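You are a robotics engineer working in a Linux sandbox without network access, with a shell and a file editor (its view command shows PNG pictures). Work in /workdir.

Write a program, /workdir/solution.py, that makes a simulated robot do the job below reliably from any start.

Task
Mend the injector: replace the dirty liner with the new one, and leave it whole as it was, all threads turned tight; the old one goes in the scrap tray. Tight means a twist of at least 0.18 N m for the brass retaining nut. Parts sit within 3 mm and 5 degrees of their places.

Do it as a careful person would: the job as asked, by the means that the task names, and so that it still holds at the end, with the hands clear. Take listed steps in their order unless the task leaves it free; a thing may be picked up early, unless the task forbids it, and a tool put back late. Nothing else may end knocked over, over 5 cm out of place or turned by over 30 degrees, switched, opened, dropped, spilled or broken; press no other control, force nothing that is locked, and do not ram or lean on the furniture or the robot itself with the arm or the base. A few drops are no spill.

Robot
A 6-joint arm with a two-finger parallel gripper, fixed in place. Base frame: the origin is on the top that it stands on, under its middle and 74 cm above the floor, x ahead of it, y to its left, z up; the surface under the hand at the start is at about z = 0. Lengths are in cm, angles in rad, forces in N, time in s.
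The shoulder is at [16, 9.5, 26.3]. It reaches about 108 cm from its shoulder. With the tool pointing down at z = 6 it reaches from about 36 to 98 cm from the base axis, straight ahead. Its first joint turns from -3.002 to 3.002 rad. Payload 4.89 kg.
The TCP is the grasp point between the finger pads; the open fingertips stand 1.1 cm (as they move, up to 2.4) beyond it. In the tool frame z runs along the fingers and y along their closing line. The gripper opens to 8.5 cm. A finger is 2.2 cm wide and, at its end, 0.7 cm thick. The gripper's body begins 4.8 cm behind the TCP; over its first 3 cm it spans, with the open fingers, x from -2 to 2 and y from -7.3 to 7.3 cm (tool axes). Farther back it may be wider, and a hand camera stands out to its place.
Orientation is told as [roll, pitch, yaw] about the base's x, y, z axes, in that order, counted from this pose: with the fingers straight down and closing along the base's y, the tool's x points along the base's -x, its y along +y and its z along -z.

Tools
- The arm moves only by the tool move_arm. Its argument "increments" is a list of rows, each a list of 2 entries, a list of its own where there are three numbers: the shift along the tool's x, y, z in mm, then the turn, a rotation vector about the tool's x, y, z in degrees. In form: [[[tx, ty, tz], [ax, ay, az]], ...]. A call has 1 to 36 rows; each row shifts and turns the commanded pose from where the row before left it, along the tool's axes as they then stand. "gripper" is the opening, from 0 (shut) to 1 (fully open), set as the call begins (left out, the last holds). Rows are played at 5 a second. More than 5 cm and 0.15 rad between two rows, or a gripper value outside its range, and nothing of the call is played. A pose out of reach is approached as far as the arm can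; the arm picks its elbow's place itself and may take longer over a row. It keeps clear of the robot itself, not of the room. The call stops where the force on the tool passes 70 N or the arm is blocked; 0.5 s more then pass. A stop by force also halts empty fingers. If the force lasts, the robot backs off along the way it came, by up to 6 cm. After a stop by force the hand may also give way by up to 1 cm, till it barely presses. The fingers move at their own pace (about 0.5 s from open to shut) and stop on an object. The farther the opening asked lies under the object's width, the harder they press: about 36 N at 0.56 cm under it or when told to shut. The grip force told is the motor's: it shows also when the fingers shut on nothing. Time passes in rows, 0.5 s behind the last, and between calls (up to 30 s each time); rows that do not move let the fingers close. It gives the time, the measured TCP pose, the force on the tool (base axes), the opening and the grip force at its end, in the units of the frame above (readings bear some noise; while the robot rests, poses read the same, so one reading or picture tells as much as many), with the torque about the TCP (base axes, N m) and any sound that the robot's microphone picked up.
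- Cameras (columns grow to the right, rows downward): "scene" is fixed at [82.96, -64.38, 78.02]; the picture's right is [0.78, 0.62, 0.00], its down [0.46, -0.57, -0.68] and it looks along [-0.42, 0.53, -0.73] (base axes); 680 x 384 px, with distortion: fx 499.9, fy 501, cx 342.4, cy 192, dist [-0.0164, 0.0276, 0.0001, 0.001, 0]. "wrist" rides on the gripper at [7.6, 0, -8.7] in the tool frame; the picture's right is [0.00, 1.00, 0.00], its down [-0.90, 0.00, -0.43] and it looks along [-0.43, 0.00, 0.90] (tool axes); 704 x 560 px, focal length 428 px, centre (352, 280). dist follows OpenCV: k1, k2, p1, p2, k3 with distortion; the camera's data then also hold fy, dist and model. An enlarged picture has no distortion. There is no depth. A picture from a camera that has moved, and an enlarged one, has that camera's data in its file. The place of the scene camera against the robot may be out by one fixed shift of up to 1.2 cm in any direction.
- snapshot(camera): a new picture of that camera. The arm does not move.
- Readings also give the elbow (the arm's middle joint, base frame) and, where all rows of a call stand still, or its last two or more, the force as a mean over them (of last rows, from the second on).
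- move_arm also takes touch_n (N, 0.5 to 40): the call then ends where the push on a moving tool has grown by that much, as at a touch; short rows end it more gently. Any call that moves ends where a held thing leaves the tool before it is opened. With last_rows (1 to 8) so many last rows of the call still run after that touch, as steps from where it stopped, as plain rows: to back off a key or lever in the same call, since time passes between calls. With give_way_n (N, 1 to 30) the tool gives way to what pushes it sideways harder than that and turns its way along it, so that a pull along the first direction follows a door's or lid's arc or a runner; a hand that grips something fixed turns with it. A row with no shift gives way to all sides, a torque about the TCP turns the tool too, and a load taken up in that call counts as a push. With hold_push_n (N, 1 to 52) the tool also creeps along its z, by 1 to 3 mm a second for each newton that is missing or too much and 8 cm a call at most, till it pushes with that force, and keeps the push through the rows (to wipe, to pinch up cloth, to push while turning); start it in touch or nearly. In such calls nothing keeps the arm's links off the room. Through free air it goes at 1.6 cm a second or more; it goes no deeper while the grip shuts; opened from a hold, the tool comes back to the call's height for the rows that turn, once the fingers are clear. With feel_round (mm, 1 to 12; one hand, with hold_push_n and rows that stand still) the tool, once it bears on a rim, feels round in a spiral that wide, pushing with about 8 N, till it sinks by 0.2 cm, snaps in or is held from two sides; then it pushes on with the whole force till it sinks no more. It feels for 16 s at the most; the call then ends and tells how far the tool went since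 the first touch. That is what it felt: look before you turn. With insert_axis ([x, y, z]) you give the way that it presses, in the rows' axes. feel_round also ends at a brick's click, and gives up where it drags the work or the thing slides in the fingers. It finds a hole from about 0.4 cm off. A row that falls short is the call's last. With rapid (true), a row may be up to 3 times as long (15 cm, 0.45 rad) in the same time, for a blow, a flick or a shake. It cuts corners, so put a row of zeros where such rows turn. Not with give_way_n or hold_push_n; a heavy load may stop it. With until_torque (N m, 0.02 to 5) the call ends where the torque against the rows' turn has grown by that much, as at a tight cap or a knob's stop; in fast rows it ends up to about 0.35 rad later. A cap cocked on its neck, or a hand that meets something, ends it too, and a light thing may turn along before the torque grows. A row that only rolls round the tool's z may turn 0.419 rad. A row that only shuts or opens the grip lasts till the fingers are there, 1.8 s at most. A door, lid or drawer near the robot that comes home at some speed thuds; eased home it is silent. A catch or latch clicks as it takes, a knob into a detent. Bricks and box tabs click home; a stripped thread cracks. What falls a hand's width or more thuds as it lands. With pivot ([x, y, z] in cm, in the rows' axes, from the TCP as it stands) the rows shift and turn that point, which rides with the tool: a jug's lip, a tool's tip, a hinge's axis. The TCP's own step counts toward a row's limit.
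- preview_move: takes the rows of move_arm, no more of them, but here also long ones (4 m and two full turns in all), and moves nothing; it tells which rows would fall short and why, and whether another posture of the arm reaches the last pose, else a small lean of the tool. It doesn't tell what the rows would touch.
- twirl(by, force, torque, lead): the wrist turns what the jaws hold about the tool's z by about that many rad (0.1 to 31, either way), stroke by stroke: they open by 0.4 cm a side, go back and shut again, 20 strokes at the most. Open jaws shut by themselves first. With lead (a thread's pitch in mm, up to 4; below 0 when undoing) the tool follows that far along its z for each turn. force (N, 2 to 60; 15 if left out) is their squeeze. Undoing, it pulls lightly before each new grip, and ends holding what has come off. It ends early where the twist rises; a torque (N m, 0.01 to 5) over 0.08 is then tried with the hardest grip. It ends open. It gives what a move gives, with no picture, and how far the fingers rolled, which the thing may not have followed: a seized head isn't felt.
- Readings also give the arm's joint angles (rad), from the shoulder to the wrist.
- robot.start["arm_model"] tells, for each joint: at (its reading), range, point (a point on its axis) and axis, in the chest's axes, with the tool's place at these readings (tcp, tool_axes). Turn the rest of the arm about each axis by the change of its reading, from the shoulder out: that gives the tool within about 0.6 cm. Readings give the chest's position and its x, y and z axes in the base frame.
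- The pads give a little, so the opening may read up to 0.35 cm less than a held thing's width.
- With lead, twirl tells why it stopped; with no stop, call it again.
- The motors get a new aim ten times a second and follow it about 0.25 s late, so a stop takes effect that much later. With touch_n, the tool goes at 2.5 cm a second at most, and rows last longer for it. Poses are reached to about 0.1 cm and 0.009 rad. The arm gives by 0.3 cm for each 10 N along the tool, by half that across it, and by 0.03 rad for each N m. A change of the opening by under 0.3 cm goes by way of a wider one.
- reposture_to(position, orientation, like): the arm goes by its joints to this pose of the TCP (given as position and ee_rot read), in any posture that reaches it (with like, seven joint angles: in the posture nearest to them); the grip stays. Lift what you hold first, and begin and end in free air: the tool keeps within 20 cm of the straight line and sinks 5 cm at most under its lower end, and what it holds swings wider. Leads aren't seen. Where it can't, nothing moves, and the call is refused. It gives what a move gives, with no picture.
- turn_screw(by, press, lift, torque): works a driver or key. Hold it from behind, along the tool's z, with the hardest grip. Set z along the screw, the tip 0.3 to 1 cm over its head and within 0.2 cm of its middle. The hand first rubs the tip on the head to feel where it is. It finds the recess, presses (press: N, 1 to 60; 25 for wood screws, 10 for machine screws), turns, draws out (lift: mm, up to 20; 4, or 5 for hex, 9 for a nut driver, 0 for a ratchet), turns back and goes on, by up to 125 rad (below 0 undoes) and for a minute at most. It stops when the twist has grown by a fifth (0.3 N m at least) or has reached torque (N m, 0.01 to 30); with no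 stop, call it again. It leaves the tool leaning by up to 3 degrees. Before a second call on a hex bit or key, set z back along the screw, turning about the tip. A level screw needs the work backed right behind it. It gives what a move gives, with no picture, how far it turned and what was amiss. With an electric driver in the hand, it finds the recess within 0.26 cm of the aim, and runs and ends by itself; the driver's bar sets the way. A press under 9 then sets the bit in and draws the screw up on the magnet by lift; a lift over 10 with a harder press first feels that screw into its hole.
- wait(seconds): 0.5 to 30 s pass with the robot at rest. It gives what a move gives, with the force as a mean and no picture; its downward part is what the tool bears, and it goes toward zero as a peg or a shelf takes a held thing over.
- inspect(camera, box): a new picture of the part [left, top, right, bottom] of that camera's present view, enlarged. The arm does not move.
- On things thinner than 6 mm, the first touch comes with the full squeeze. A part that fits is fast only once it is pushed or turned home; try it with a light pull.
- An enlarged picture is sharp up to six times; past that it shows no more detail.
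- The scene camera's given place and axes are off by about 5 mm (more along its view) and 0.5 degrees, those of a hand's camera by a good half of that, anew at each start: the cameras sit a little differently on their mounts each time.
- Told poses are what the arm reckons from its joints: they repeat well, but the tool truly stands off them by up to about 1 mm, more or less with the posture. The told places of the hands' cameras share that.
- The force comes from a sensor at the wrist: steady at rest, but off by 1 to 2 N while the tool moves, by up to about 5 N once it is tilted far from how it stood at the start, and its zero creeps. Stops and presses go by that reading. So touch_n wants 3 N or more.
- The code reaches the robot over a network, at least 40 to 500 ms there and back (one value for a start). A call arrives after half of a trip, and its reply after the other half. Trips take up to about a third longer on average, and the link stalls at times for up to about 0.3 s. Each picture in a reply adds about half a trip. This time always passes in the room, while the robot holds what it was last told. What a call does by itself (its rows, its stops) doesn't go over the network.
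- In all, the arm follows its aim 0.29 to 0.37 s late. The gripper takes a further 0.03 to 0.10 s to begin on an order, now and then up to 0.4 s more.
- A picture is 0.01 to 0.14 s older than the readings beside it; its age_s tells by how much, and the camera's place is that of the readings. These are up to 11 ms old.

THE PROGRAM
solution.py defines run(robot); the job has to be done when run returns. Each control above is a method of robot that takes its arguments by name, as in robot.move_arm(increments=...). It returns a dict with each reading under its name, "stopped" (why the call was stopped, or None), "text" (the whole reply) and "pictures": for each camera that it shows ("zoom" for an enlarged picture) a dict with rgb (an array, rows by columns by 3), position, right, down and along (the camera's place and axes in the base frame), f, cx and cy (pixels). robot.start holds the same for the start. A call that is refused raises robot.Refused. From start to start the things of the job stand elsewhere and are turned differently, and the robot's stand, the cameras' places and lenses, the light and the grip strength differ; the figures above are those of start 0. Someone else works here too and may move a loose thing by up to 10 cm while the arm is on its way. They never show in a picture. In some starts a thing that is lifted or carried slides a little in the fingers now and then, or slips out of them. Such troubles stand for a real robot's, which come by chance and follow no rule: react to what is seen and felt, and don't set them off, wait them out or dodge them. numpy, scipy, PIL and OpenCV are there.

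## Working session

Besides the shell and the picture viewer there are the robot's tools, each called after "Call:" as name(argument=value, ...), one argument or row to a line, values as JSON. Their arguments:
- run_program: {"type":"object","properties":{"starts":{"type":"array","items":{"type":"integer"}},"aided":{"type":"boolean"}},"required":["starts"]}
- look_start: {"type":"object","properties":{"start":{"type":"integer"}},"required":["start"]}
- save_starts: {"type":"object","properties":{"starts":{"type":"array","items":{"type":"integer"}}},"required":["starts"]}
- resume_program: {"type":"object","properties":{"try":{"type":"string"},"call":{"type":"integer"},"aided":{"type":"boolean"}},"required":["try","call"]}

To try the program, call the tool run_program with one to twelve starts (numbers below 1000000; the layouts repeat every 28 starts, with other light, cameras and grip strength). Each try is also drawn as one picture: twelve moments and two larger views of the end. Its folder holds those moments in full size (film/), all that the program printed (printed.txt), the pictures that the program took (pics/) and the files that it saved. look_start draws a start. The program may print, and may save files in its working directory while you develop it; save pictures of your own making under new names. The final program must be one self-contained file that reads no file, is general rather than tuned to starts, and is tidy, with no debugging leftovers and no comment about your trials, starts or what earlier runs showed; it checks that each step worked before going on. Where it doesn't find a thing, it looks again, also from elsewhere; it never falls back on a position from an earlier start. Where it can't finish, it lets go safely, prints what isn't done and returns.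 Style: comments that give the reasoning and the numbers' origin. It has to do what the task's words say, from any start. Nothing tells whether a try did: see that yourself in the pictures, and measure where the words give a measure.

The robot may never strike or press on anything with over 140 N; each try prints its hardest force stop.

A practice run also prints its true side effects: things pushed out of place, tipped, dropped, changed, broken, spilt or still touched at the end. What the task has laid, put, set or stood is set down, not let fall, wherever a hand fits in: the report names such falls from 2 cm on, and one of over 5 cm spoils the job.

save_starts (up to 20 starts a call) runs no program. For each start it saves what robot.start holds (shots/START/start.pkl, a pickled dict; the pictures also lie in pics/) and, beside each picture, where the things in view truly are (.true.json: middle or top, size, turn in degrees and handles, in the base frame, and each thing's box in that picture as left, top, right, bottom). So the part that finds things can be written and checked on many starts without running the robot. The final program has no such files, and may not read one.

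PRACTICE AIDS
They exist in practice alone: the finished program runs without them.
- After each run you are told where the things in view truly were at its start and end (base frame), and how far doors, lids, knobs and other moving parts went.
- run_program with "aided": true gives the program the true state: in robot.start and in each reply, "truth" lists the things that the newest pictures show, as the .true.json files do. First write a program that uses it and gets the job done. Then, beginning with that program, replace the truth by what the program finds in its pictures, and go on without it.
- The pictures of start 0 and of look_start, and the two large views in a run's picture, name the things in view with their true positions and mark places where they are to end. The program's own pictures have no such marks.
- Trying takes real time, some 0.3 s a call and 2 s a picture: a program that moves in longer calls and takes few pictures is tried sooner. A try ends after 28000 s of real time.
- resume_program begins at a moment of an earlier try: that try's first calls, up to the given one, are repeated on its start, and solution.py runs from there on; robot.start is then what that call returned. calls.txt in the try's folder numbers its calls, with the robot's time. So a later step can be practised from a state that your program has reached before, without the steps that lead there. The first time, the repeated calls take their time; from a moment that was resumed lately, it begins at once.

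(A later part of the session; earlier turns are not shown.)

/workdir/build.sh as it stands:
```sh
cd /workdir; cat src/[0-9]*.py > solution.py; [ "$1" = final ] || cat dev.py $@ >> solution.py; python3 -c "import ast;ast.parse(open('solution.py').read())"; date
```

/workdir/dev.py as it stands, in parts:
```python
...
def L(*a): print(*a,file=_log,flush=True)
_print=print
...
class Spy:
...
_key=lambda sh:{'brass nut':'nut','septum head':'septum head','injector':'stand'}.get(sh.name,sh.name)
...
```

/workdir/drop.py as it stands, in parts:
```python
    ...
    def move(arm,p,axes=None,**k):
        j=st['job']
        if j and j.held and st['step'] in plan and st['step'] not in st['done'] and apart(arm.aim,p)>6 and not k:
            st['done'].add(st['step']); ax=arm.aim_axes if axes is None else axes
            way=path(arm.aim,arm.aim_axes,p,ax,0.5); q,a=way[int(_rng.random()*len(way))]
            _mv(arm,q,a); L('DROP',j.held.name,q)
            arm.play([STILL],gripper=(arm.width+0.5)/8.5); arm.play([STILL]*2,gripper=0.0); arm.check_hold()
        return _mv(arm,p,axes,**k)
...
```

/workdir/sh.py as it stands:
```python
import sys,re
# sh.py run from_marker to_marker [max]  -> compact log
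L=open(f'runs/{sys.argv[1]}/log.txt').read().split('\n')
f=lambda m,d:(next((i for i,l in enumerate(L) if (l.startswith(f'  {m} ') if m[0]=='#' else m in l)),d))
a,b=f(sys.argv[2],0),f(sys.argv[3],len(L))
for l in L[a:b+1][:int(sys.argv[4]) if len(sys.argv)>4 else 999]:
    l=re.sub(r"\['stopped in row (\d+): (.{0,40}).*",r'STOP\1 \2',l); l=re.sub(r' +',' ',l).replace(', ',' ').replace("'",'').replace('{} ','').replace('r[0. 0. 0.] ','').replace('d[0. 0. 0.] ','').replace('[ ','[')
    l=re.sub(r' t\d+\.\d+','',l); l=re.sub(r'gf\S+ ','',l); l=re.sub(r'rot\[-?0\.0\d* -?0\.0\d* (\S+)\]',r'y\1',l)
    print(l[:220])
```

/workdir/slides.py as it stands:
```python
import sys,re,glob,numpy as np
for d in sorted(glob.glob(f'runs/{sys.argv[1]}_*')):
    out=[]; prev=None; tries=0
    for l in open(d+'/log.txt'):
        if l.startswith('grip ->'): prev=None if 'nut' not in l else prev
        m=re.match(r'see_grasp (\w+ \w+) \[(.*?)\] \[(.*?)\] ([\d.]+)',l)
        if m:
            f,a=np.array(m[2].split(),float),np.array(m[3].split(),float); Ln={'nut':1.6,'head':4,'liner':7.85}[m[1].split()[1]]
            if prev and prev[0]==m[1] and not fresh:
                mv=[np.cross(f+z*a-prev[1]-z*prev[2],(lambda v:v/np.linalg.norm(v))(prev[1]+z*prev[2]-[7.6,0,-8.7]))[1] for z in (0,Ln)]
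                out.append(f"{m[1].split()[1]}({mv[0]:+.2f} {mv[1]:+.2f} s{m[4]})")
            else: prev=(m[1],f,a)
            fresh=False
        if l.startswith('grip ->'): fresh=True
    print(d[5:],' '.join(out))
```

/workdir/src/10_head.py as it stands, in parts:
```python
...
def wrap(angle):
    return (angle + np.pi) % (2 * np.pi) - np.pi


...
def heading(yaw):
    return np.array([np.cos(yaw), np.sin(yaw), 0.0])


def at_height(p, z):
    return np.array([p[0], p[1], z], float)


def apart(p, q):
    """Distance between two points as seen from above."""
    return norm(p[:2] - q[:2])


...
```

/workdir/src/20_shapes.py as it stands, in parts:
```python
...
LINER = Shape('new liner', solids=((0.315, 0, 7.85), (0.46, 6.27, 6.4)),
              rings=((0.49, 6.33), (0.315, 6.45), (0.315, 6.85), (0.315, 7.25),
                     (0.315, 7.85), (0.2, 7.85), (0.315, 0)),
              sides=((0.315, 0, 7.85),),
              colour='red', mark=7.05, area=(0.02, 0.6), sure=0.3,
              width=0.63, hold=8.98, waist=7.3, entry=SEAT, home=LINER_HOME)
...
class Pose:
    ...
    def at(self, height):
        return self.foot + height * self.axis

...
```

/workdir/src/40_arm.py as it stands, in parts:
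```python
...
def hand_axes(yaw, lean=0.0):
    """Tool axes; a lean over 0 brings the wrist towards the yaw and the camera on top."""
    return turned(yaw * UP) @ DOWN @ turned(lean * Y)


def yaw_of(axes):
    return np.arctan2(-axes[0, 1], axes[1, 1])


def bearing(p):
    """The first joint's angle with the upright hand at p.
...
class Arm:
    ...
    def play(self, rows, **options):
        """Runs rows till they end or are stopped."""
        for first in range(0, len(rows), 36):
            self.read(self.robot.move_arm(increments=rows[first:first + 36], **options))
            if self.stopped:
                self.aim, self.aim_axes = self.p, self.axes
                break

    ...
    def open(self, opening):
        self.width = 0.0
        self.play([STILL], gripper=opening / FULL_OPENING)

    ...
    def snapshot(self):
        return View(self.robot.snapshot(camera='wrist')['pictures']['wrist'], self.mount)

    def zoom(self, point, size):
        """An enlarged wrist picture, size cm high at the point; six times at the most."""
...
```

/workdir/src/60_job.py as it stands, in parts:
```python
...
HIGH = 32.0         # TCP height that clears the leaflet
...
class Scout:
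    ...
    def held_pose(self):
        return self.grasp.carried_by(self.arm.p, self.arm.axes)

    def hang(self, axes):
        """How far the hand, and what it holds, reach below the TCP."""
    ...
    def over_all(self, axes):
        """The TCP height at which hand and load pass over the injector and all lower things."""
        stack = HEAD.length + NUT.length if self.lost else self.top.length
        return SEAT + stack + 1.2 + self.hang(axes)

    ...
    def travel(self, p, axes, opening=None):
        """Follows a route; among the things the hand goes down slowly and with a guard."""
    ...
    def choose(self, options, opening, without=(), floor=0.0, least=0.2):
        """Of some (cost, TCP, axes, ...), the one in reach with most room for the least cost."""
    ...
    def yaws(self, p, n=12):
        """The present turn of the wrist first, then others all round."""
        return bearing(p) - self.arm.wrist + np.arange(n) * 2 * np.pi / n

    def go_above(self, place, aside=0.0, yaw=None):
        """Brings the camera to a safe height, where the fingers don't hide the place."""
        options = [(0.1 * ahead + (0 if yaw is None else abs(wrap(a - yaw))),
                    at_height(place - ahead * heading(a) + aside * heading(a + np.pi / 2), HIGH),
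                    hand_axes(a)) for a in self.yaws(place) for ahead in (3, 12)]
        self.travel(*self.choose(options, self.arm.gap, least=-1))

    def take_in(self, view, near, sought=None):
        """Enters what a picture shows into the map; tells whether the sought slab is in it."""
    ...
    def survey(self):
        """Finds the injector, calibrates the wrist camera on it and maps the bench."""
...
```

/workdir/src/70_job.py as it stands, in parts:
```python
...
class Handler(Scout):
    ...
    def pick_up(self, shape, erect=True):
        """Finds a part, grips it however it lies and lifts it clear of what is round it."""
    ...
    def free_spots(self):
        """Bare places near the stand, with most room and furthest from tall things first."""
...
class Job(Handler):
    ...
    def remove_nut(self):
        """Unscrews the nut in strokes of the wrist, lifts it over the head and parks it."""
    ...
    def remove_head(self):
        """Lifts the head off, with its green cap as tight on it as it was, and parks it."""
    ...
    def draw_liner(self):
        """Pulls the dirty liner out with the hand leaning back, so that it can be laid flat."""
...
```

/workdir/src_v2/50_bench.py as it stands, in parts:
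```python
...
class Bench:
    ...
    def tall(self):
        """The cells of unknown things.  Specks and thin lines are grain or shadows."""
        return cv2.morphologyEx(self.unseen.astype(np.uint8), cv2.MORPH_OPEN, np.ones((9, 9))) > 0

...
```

View /workdir/my/m.jpg

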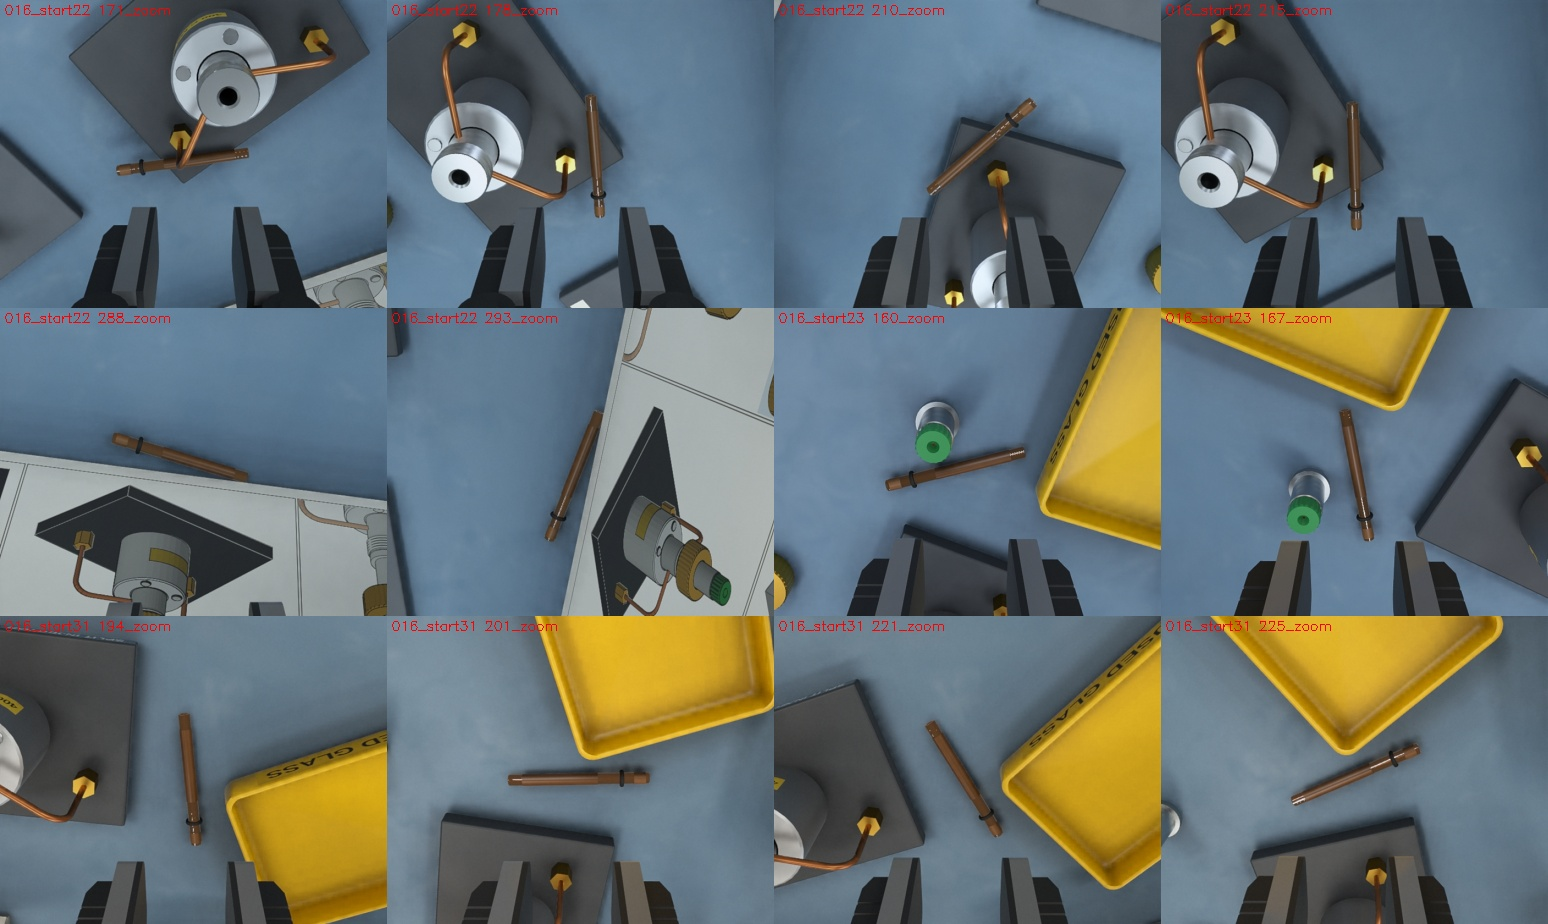

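```bash
cd /workdir && grep -n ">>>" runs/015_start12/log.txt; python3 sh.py 015_start12 'see_grasp' '=== remove_nut' 60 | cut -c1-200; python3 slides.py 2>/dev/null | tail -20
```

```text
238:>>> While putting the nut back: the part slipped from the fingers.
333:>>> The nut is tight at 0.39 N m.
336:>>> The injector is mended.
see_grasp brass nut [0.026 -0.056 2.544] [0.011 -0. -1. ] 0.5
 #30 n1 d[0. 0. -1.] p[50.93 -21.01 10.89] y2.87 F[0.2 -5.0 0.0] Tz0.0 gap3.47 j6 2.702 
 #31 n19 d[0. 0. -1.8] r[0. 0. -315.] p[50.97 -20.89 11.05] y2.086 F[3.5 -1.1 -2.9] Tz-0.02 gap3.47 j6 -2.794 
 #32 n1 {gripper: 0.606} p[50.97 -20.89 11.05] y2.087 F[0.2 -0.19 0.26] Tz0.0 gap5.15 j6 -2.796 
 #33 n1 d[0.5 -0.6 1. ] r[0. 0. -0.] p[50.99 -20.97 11.05] y2.087 F[0.2 -0.1 0.0] Tz0.0 gap5.15 j6 -2.798 
 #34 n14 r[0. 0. 315.] p[50.98 -20.98 11.01] y2.873 F[0.1 -0.2 0.0] Tz0.01 gap5.15 j6 2.698 
 #35 n1 d[-0.4 -0.1 0. ] p[50.98 -20.98 11.01] y2.876 F[0.3 -0.3 0.3] Tz0.02 gap5.15 j6 2.697 
 #36 n2 {gripper: 0.335} p[50.95 -20.88 11.01] y2.876 F[-0.9 -0.19 0.86] Tz0.02 gap3.61 j6 2.697 
grip -> None brass nut grasp [-0.01 0. 2.535] [0.002 0. -1. ]
 #37 n1 d[0. 0. -1.] p[50.96 -20.89 11.01] y2.876 F[-0.4 2.2 -0.3] Tz0.0 gap3.61 j6 2.697 
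 #38 n19 d[0. 0. -1.7] r[0. 0. -315.] p[50.97 -20.86 11.19] y2.097 F[-0.5 2.5 -0.9] Tz-0.02 gap3.61 j6 -2.805 
 #39 n1 {gripper: 0.606} p[51.0 -20.94 11.3] y2.088 F[-0.13 0.54 -0.65] Tz-0.01 gap5.15 j6 -2.798 
 #40 n1 d[0.4 -0.2 1. ] p[51.0 -20.95 11.19] y2.088 F[-0.1 0.3 0.0] Tz0.0 gap5.15 j6 -2.798 
 #41 n14 r[0. 0. 315.] p[50.98 -20.96 11.16] y2.871 F[-0.2 0.0 0.2] Tz0.0 gap5.15 j6 2.704 
 #42 n1 d[-0.4 0. 0. ] p[50.99 -20.96 11.16] y2.875 F[-0.1 -0.3 0.3] Tz0.0 gap5.15 j6 2.7 
 #43 n2 {gripper: 0.335} p[50.98 -20.89 11.17] y2.875 F[0.46 1.9 0.37] Tz0.01 gap3.47 j6 2.7 
grip -> None brass nut grasp [-0.034 0. 2.52 ] [-0.001 0. -1. ]
 #44 n1 d[0. 0. -1.] p[50.98 -20.89 11.17] y2.875 F[0.2 3.0 0.0] Tz0.0 gap3.47 j6 2.7 
 #45 n19 d[0. 0. -1.8] r[0. 0. -315.] p[51.01 -20.88 11.34] y2.096 F[0.0 0.6 -4.1] Tz-0.04 gap3.47 j6 -2.805 
 #46 n6 d[0. 0. -8.] {touch_n: 6} p[50.99 -20.88 11.34] y2.095 F[-2.6 1.8 0.2] Tz0.01 gap3.47 j6 -2.805 STOP4 the force on the tool changed by as much
 #47 n2 p[50.99 -20.89 11.34] y2.095 F[-2.36 1.94 0.15] Tz0.01 gap3.47 j6 -2.805 
 #48 n1 {gripper: 0.606} p[50.99 -21.0 11.36] y2.095 F[-0.73 0.49 -0.31] Tz0.0 gap5.15 j6 -2.805 
 #49 n1 d[0.2 -0.3 -0.1] r[0. 0. -0.] p[50.98 -20.99 11.35] y2.095 F[-0.1 0.2 0.2] Tz0.0 gap5.15 j6 -2.805 
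 #50 n14 r[0. 0. 315.] p[51.0 -20.99 11.36] y2.869 F[0.0 -0.2 0.0] Tz0.0 gap5.15 j6 2.705 
 #51 n1 d[-0.6 -0.1 0. ] p[51.0 -20.87 11.35] y2.871 F[-0.1 -0.4 0.2] Tz-0.02 gap5.15 j6 2.704 
 #52 n2 {gripper: 0.335} p[51.01 -20.88 11.36] y2.873 F[-0.32 -0.38 0.48] Tz0.0 gap3.61 j6 2.702 
grip -> None brass nut grasp [-0.06 0. 2.51] [-0.001 0. -1. ]
 #53 n1 d[0. 0. -1.] p[51.01 -20.88 11.36] y2.873 F[0.3 -0.9 -3.3] Tz0.0 gap3.61 j6 2.704 
 #54 n19 d[0. 0. -1.8] r[0. 0. -315.] p[50.97 -20.96 11.77] y2.095 F[-0.1 0.0 -0.8] Tz0.0 gap3.61 j6 -2.803 
 #55 n6 d[0. 0. -8.] {touch_n: 6} p[50.97 -20.93 12.42] y2.093 F[0.0 -0.1 -0.6] Tz0.0 gap3.61 j6 -2.801 
 #56 inspect
 fit brass nut Pose([50.95 -20.92 9.97],[0.01 -0.01 1. ],0.55) guess [50.93 -20.88 9.91] TRUE brass retaining nut [50.9 -20.9 10.7] tilt 0 yaw 0.0
see_grasp brass nut [-0.015 0.01 2.45 ] [0.008 0. -1. ] 0.55
 #57 n7 d[0. 0. -33.9] {touch_n: 7} p[50.95 -20.9 15.79] y2.093 F[0.0 0.3 -0.7] Tz-0.02 gap3.61 j6 -2.801 
 #60 n1 d[0. 0. -7.] p[50.92 -20.9 16.46] y2.093 F[0.1 -0.3 -0.7] Tz-0.02 gap3.61 j6 -2.801 
 #61 n23 d[-49.9 55.3 0. ] r[0. -0. 168.] p[51.51 -9.89 16.49] y-0.848 F[0.0 -0.3 -0.5] Tz-0.01 gap3.61 j6 0.344 
 #62 n3 d[0.1 0. 115. ] {touch_n: 10.0} p[51.51 -9.93 4.99] y-0.847 F[0.0 -0.3 -0.4] Tz-0.01 gap3.61 j6 0.342 
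 #63 inspect
 fit brass nut Pose([51.44 -9.86 2.52],[-0. 0.01 1. ],0.64) guess [51.54 -9.98 2.48] TRUE brass retaining nut [51.5 -9.9 3.3] tilt 0 yaw -168.0
see_grasp brass nut [0.093 -0. 2.469] [0.008 -0. -1. ] 0.64
check_grasp -> None brass nut grasp [-0.06 0. 2.51] [-0.001 0. -1. ]
 #64 n1 d[0. 0. 15.] p[51.5 -9.96 3.49] y-0.847 F[-0.1 -0.2 -0.8] Tz0.01 gap3.61 j6 0.342 
 #65 n10 d[0. 0. 20.] {touch_n: 4} p[51.5 -9.92 2.54] y-0.847 F[-0.4 -0.1 0.6] Tz0.02 gap3.61 j6 0.342 STOP7 the force on the tool changed by as much
 #66 n2 p[51.5 -9.92 2.54] y-0.847 F[-0.27 -0.2 0.33] Tz0.01 gap3.61 j6 0.342 
 #67 n1 {gripper: 0.606} p[51.5 -9.92 2.53] y-0.847 F[-0.14 -0.3 0.24] Tz0.01 gap5.15 j6 0.342 
 #68 n1 d[-0. 0. -40.] p[51.5 -9.92 6.52] y-0.847 F[0.0 -0.1 0.2] Tz-0.02 gap5.15 j6 0.342 
=== remove_nut -> None 
```

```bash
cd /workdir && sed -n 222,300p runs/015_start12/log.txt > /tmp/x.txt; python3 sh.py 015_start12 '=== refit_head' '=== refit_nut' 90 | cut -c1-190 | grep -v "inspect\|snapshot\|spot_slab" | head -64
```

```text
=== refit_head -> None 
 #181 n6 d[-86.7 61.3 8. ] r[0. 0. -41.] p[51.57 -9.99 16.28] y1.316 F[0.5 -0.5 0.1] Tz0.01 gap3.39 j6 -1.819 
 #182 n3 d[0. 0. 104.] {touch_n: 10.0 gripper: 0.606} p[51.58 -9.99 5.89] y1.316 F[0.3 -0.6 0.2] Tz0.0 gap5.21 j6 -1.82 
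 fit brass nut Pose([51.46 -9.85 0. ],[0. 0. 1.],0.55) guess [51.55 -9.52 0. ] TRUE brass retaining nut [51.5 -9.9 0.8] tilt 0 yaw -168.0
 #186 n3 d[0. 0. -101.5] p[51.54 -9.99 16.01] y1.316 F[0.5 -0.5 -0.6] Tz-0.02 gap5.21 j6 -1.82 
 #187 n5 d[-0.7 1.2 0. ] r[0. 0. 30.] p[51.51 -9.89 15.98] y0.789 F[0.3 -0.3 -0.6] Tz-0.01 gap5.21 j6 -1.293 
 #188 n3 d[0. 0. 95.3] {touch_n: 10.0 gripper: 0.606} p[51.48 -9.86 6.52] y0.79 F[0.3 -0.5 0.0] Tz0.02 gap5.21 j6 -1.295 
 #189 n8 d[0. 0. 40.] {touch_n: 6} p[51.46 -9.87 2.46] y0.79 F[0.1 -0.3 0.4] Tz0.02 gap5.21 j6 -1.295 
 #190 n2 {gripper: 0.335} p[51.45 -9.86 2.47] y0.79 F[0.11 -0.32 0.62] Tz0.01 gap3.61 j6 -1.295 
grip -> None brass nut grasp [-0.027 0. 2.47 ] [0.005 0. -1. ]
 fit brass nut Pose([51.38 -9.85 0.08],[-0. -0.01 1. ],0.67) guess [51.45 -9.84 0. ] TRUE brass retaining nut [51.4 -9.8 0.8] tilt 0 yaw -168.0
see_grasp brass nut [0.027 0.051 2.392] [0.012 -0. -1. ] 0.67
 #192 n3 d[0. 0. -15.] {touch_n: 7} p[51.46 -9.87 4.0] y0.79 F[0.1 -0.4 0.9] Tz-0.01 gap2.8 j6 -1.295 
>>> While putting the nut back: the part slipped from the fingers.
 #193 n1 {gripper: 0.606} p[51.46 -9.86 3.99] y0.79 F[0.24 -0.36 -0.17] Tz0.01 gap5.12 j6 -1.295 
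 #194 n4 d[0. 0. -136.6] {touch_n: 10.0} p[51.53 -9.87 17.67] y0.79 F[0.4 0.0 -0.2] Tz0.0 gap5.12 j6 -1.293 
 #197 n4 d[30.1 -50. -143.4] p[52.94 -15.55 31.99] y0.79 F[0.1 -0.3 -0.1] Tz0.01 gap5.12 j6 -1.382 
 #201 n3 d[1.4 97.2 0. ] r[0. 0. -5.] p[45.82 -8.97 31.95] y0.874 F[0.5 -0.6 -0.3] Tz0.0 gap5.12 j6 -1.428 
candidates -> ([51.22 -9.83 1.39]) 
 #206 n4 d[2.1 -49.2 143.5] r[0. 0. -3.] p[49.44 -12.22 17.67] y0.918 F[0.4 -0.5 0.3] Tz0.02 gap5.12 j6 -1.492 
 #207 n1 d[0. 0. 6.5] {touch_n: 10.0} p[49.45 -12.23 16.97] y0.918 F[0.2 -0.3 0.5] Tz0.02 gap5.12 j6 -1.492 
 #211 n1 d[0. 0. -6.5] p[49.44 -12.19 17.6] y0.918 F[0.5 -0.3 -0.1] Tz0.01 gap5.12 j6 -1.492 
 #212 n12 d[-2.3 37.2 0. ] r[0. 0. 86.] p[48.79 -8.18 17.61] y-0.585 F[0.4 -0.3 0.1] Tz0.01 gap5.12 j6 0.087 
 #213 n1 d[0. 0. 6.5] {touch_n: 10.0} p[48.79 -8.2 16.98] y-0.583 F[0.3 -0.6 0.0] Tz0.02 gap5.12 j6 0.086 
candidates -> ([51.33 -9.76 1.29]) 
any_pose -> Pose([51.36 -9.77 -0.02],[-0.03 -0. 1. ],0.61) TRUE brass retaining nut [51.4 -9.8 0.8] tilt 0 yaw -169.0
 #217 n5 d[-29.5 7.6 9.5] r[0. 0. 30.] p[51.41 -9.74 16.02] y-1.117 F[0.0 -0.2 -0.2] Tz0.0 gap5.12 j6 0.614 
 #218 n3 d[0. 0. 104.] {touch_n: 10.0 gripper: 0.606} p[51.42 -9.76 5.63] y-1.117 F[-0.3 -0.4 0.3] Tz0.01 gap5.12 j6 0.613 
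 fit brass nut Pose([51.32 -9.76 0. ],[0. 0. 1.],0.62) guess [51.44 -10.02 0. ] TRUE brass retaining nut [51.4 -9.8 0.8] tilt 0 yaw -169.0
 #221 n1 d[0.2 -0.3 0. ] {gripper: 0.606} p[51.33 -9.76 5.6] y-1.117 F[0.4 -0.4 0.2] Tz0.02 gap5.12 j6 0.611 
 #222 n7 d[0. 0. 31.5] {touch_n: 6} p[51.33 -9.78 2.44] y-1.117 F[0.3 -0.2 0.3] Tz0.02 gap5.12 j6 0.611 
 #223 n2 {gripper: 0.335} p[51.34 -9.79 2.43] y-1.117 F[0.03 -0.63 0.24] Tz0.01 gap3.47 j6 0.611 
grip -> None brass nut grasp [0.028 0. 2.43 ] [0.002 0. -1. ]
 fit brass nut Pose([51.28 -9.77 0.07],[-0. 0.01 1. ],0.65) guess [51.32 -9.76 0. ] TRUE brass retaining nut [51.4 -9.8 0.8] tilt 0 yaw -169.0
see_grasp brass nut [0.038 -0.045 2.36 ] [0.008 0. -1. ] 0.65
 #225 n3 d[0. 0. -15.] {touch_n: 7} p[51.31 -9.76 3.95] y-1.117 F[0.5 -0.3 -1.2] Tz0.01 gap3.47 j6 0.611 
 #228 n4 d[0. 0. -124.3] p[51.35 -9.73 16.35] y-1.117 F[0.0 -0.3 -1.6] Tz-0.01 gap3.47 j6 0.611 
 #229 n7 d[-92. -69.5 -8. ] r[0. 0. -48.] p[53.38 -21.49 17.18] y-0.271 F[0.2 -0.4 -1.0] Tz0.01 gap3.47 j6 -0.414 
 fit septum head Pose([50.85 -20.8 8.8 ],[0. 0. 1.],0.50) guess [50.82 -20.79 8.8 ] TRUE septum head [50.9 -20.8 10.6] tilt 0 yaw 148.0
 fit brass nut Pose([53.37 -21.47 14.21],[-0.01 0. 1. ],0.61) guess [53.34 -21.48 14.75] TRUE brass retaining nut [53.5 -21.5 14.9] tilt 0 yaw -120.0
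see_grasp brass nut [0.007 0.024 2.967] [0.011 -0. -1. ] 0.61
check_grasp -> None brass nut grasp [-0.004 0. 3.037] [0.005 0. -1. ]
 #232 n1 d[25.3 -0.1 8. ] r[-0. 0. 0.] p[50.91 -20.84 16.41] y-0.271 F[0.4 -0.6 -0.8] Tz0.0 gap3.47 j6 -0.435 
 #233 n1 d[0.3 0.2 0. ] p[50.93 -20.82 16.41] y-0.271 F[0.5 -0.6 -0.9] Tz0.0 gap3.47 j6 -0.435 
 #234 n1 d[0.3 0.1 0. ] p[50.93 -20.82 16.41] y-0.271 F[0.0 -0.6 -0.8] Tz0.0 gap3.47 j6 -0.435 
 #235 n1 d[0.3 0.1 0. ] p[50.83 -20.77 16.37] y-0.271 F[0.4 -0.5 -1.1] Tz0.01 gap3.47 j6 -0.435 
 #236 n1 d[-0.4 -0.1 -0. ] p[50.83 -20.77 16.37] y-0.271 F[0.5 -0.8 -1.0] Tz-0.01 gap3.47 j6 -0.435 
 #237 n1 d[-0.4 -0.1 -0. ] p[50.92 -20.79 16.41] y-0.271 F[-0.1 -0.2 -0.5] Tz0.01 gap3.47 j6 -0.435 
 #238 n26 d[-0.2 0. 50.7] {touch_n: 4} p[50.86 -20.82 11.95] y-0.271 F[1.0 -0.8 -2.3] Tz0.01 gap3.47 j6 -0.435 STOP24 the force on the tool changed by as much
 #239 n2 p[50.85 -20.82 11.95] y-0.271 F[0.57 -0.35 -2.64] Tz0.01 gap3.47 j6 -0.435 
=== refit_nut -> None 
```

```bash
cd /workdir && cat > collect.py <<'E'

# ---------------- data gathering (practice only): drop every part, take pictures
import pickle
def run(robot):
    rng=np.random.default_rng(int(robot.start['pictures']['wrist']['rgb'].sum()))
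    j=Job(Spy(robot)); arm=j.arm; out=[]
    def plain(v): return dict(rgb=v.rgb,f=v.f[0],fy=v.f[1],cx=v.centre[0],cy=v.centre[1],position=v.eye,right=v.axes[:,0],down=v.axes[:,1],along=v.axes[:,2])
    def drop():
        sh=j.held; spots=j.free_spots()[:300]; spot=spots[rng.integers(len(spots))]
        for _ in range(20):
            s=rng.uniform(0.3,1); q=at_height(j.seat+s*(spot-j.seat),0)
            if apart(q,j.seat)>3.5: break
        ax=arm.aim_axes
        j.travel(at_height(q,j.over_all(ax)),ax)
        if apart(q,j.seat)>11 and rng.random()<0.4: arm.move(at_height(q,j.hang(ax)+3.5),touch=6)
        near=at_height(j.held_pose().at(sh.mark),1.0)
        d=arm.aim_axes.T@(heading(rng.uniform(0,7))*15); r=[[d.tolist(),[0,0,0]]]*2
        arm.play(r,gripper=(arm.width+0.4)/8.5); arm.aim,arm.aim_axes=arm.p,arm.axes; arm.width=0; j.held=None
        arm.open(sh.opening); arm.move(at_height(arm.aim,max(arm.aim[2],17)))
        views=[]
        for aside in (-5,5):
            j.go_above(near,aside,yaw_of(arm.axes) if views else bearing(near)+1.5); views.append(arm.zoom(near,32.0))
        arm.robot.snapshot(camera='scene'); j.take_in(arm.snapshot(),near)
        t=[v for n,v in _truth.items() if _key(sh) in n and 'centre' in v][0]; place=np.array(t['centre'])
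        ex=[]
        try:
          for _ in range(3):
            options=[(0.15*z,at_height(place-3*heading(a),z),hand_axes(a)) for a in j.yaws(place,8) for z in (max(17.0,place[2]+8),24.0,HIGH) if not ex or 1.2<abs(wrap(a-yaw_of(arm.axes)))<2.4]
            j.travel(*j.choose(options,arm.gap,least=1.5)); ex.append(arm.zoom(place,2.2*max(sh.length,3.6)))
        except Trouble as e: L('T',e)
        out.append(dict(name=sh.name,near=near,search=[plain(v) for v in views],ex=[plain(v) for v in ex],truth={k:dict(v) for k,v in _truth.items()},seat=j.seat,slabs={k.name:v for k,v in j.bench.slabs.items()},tall=j.bench.cells[j.bench.tall()]))
        t=[v for n,v in _truth.items() if _key(sh) in n and 'centre' in v][0]
        _print(sh.name,near.round(0),t['centre'],t['tilt'])
        pickle.dump(out,open('data.pkl','wb'))
    j.park=drop
    try:
        j.survey(); j.remove_nut(); j.remove_head(); j.draw_liner(); drop(); j.pick_up(LINER); drop()
    except Exception: L(traceback.format_exc()); _print('CRASH',traceback.format_exc()[-200:])
E
sh build.sh collect.py
```

```text
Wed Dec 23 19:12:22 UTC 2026
```

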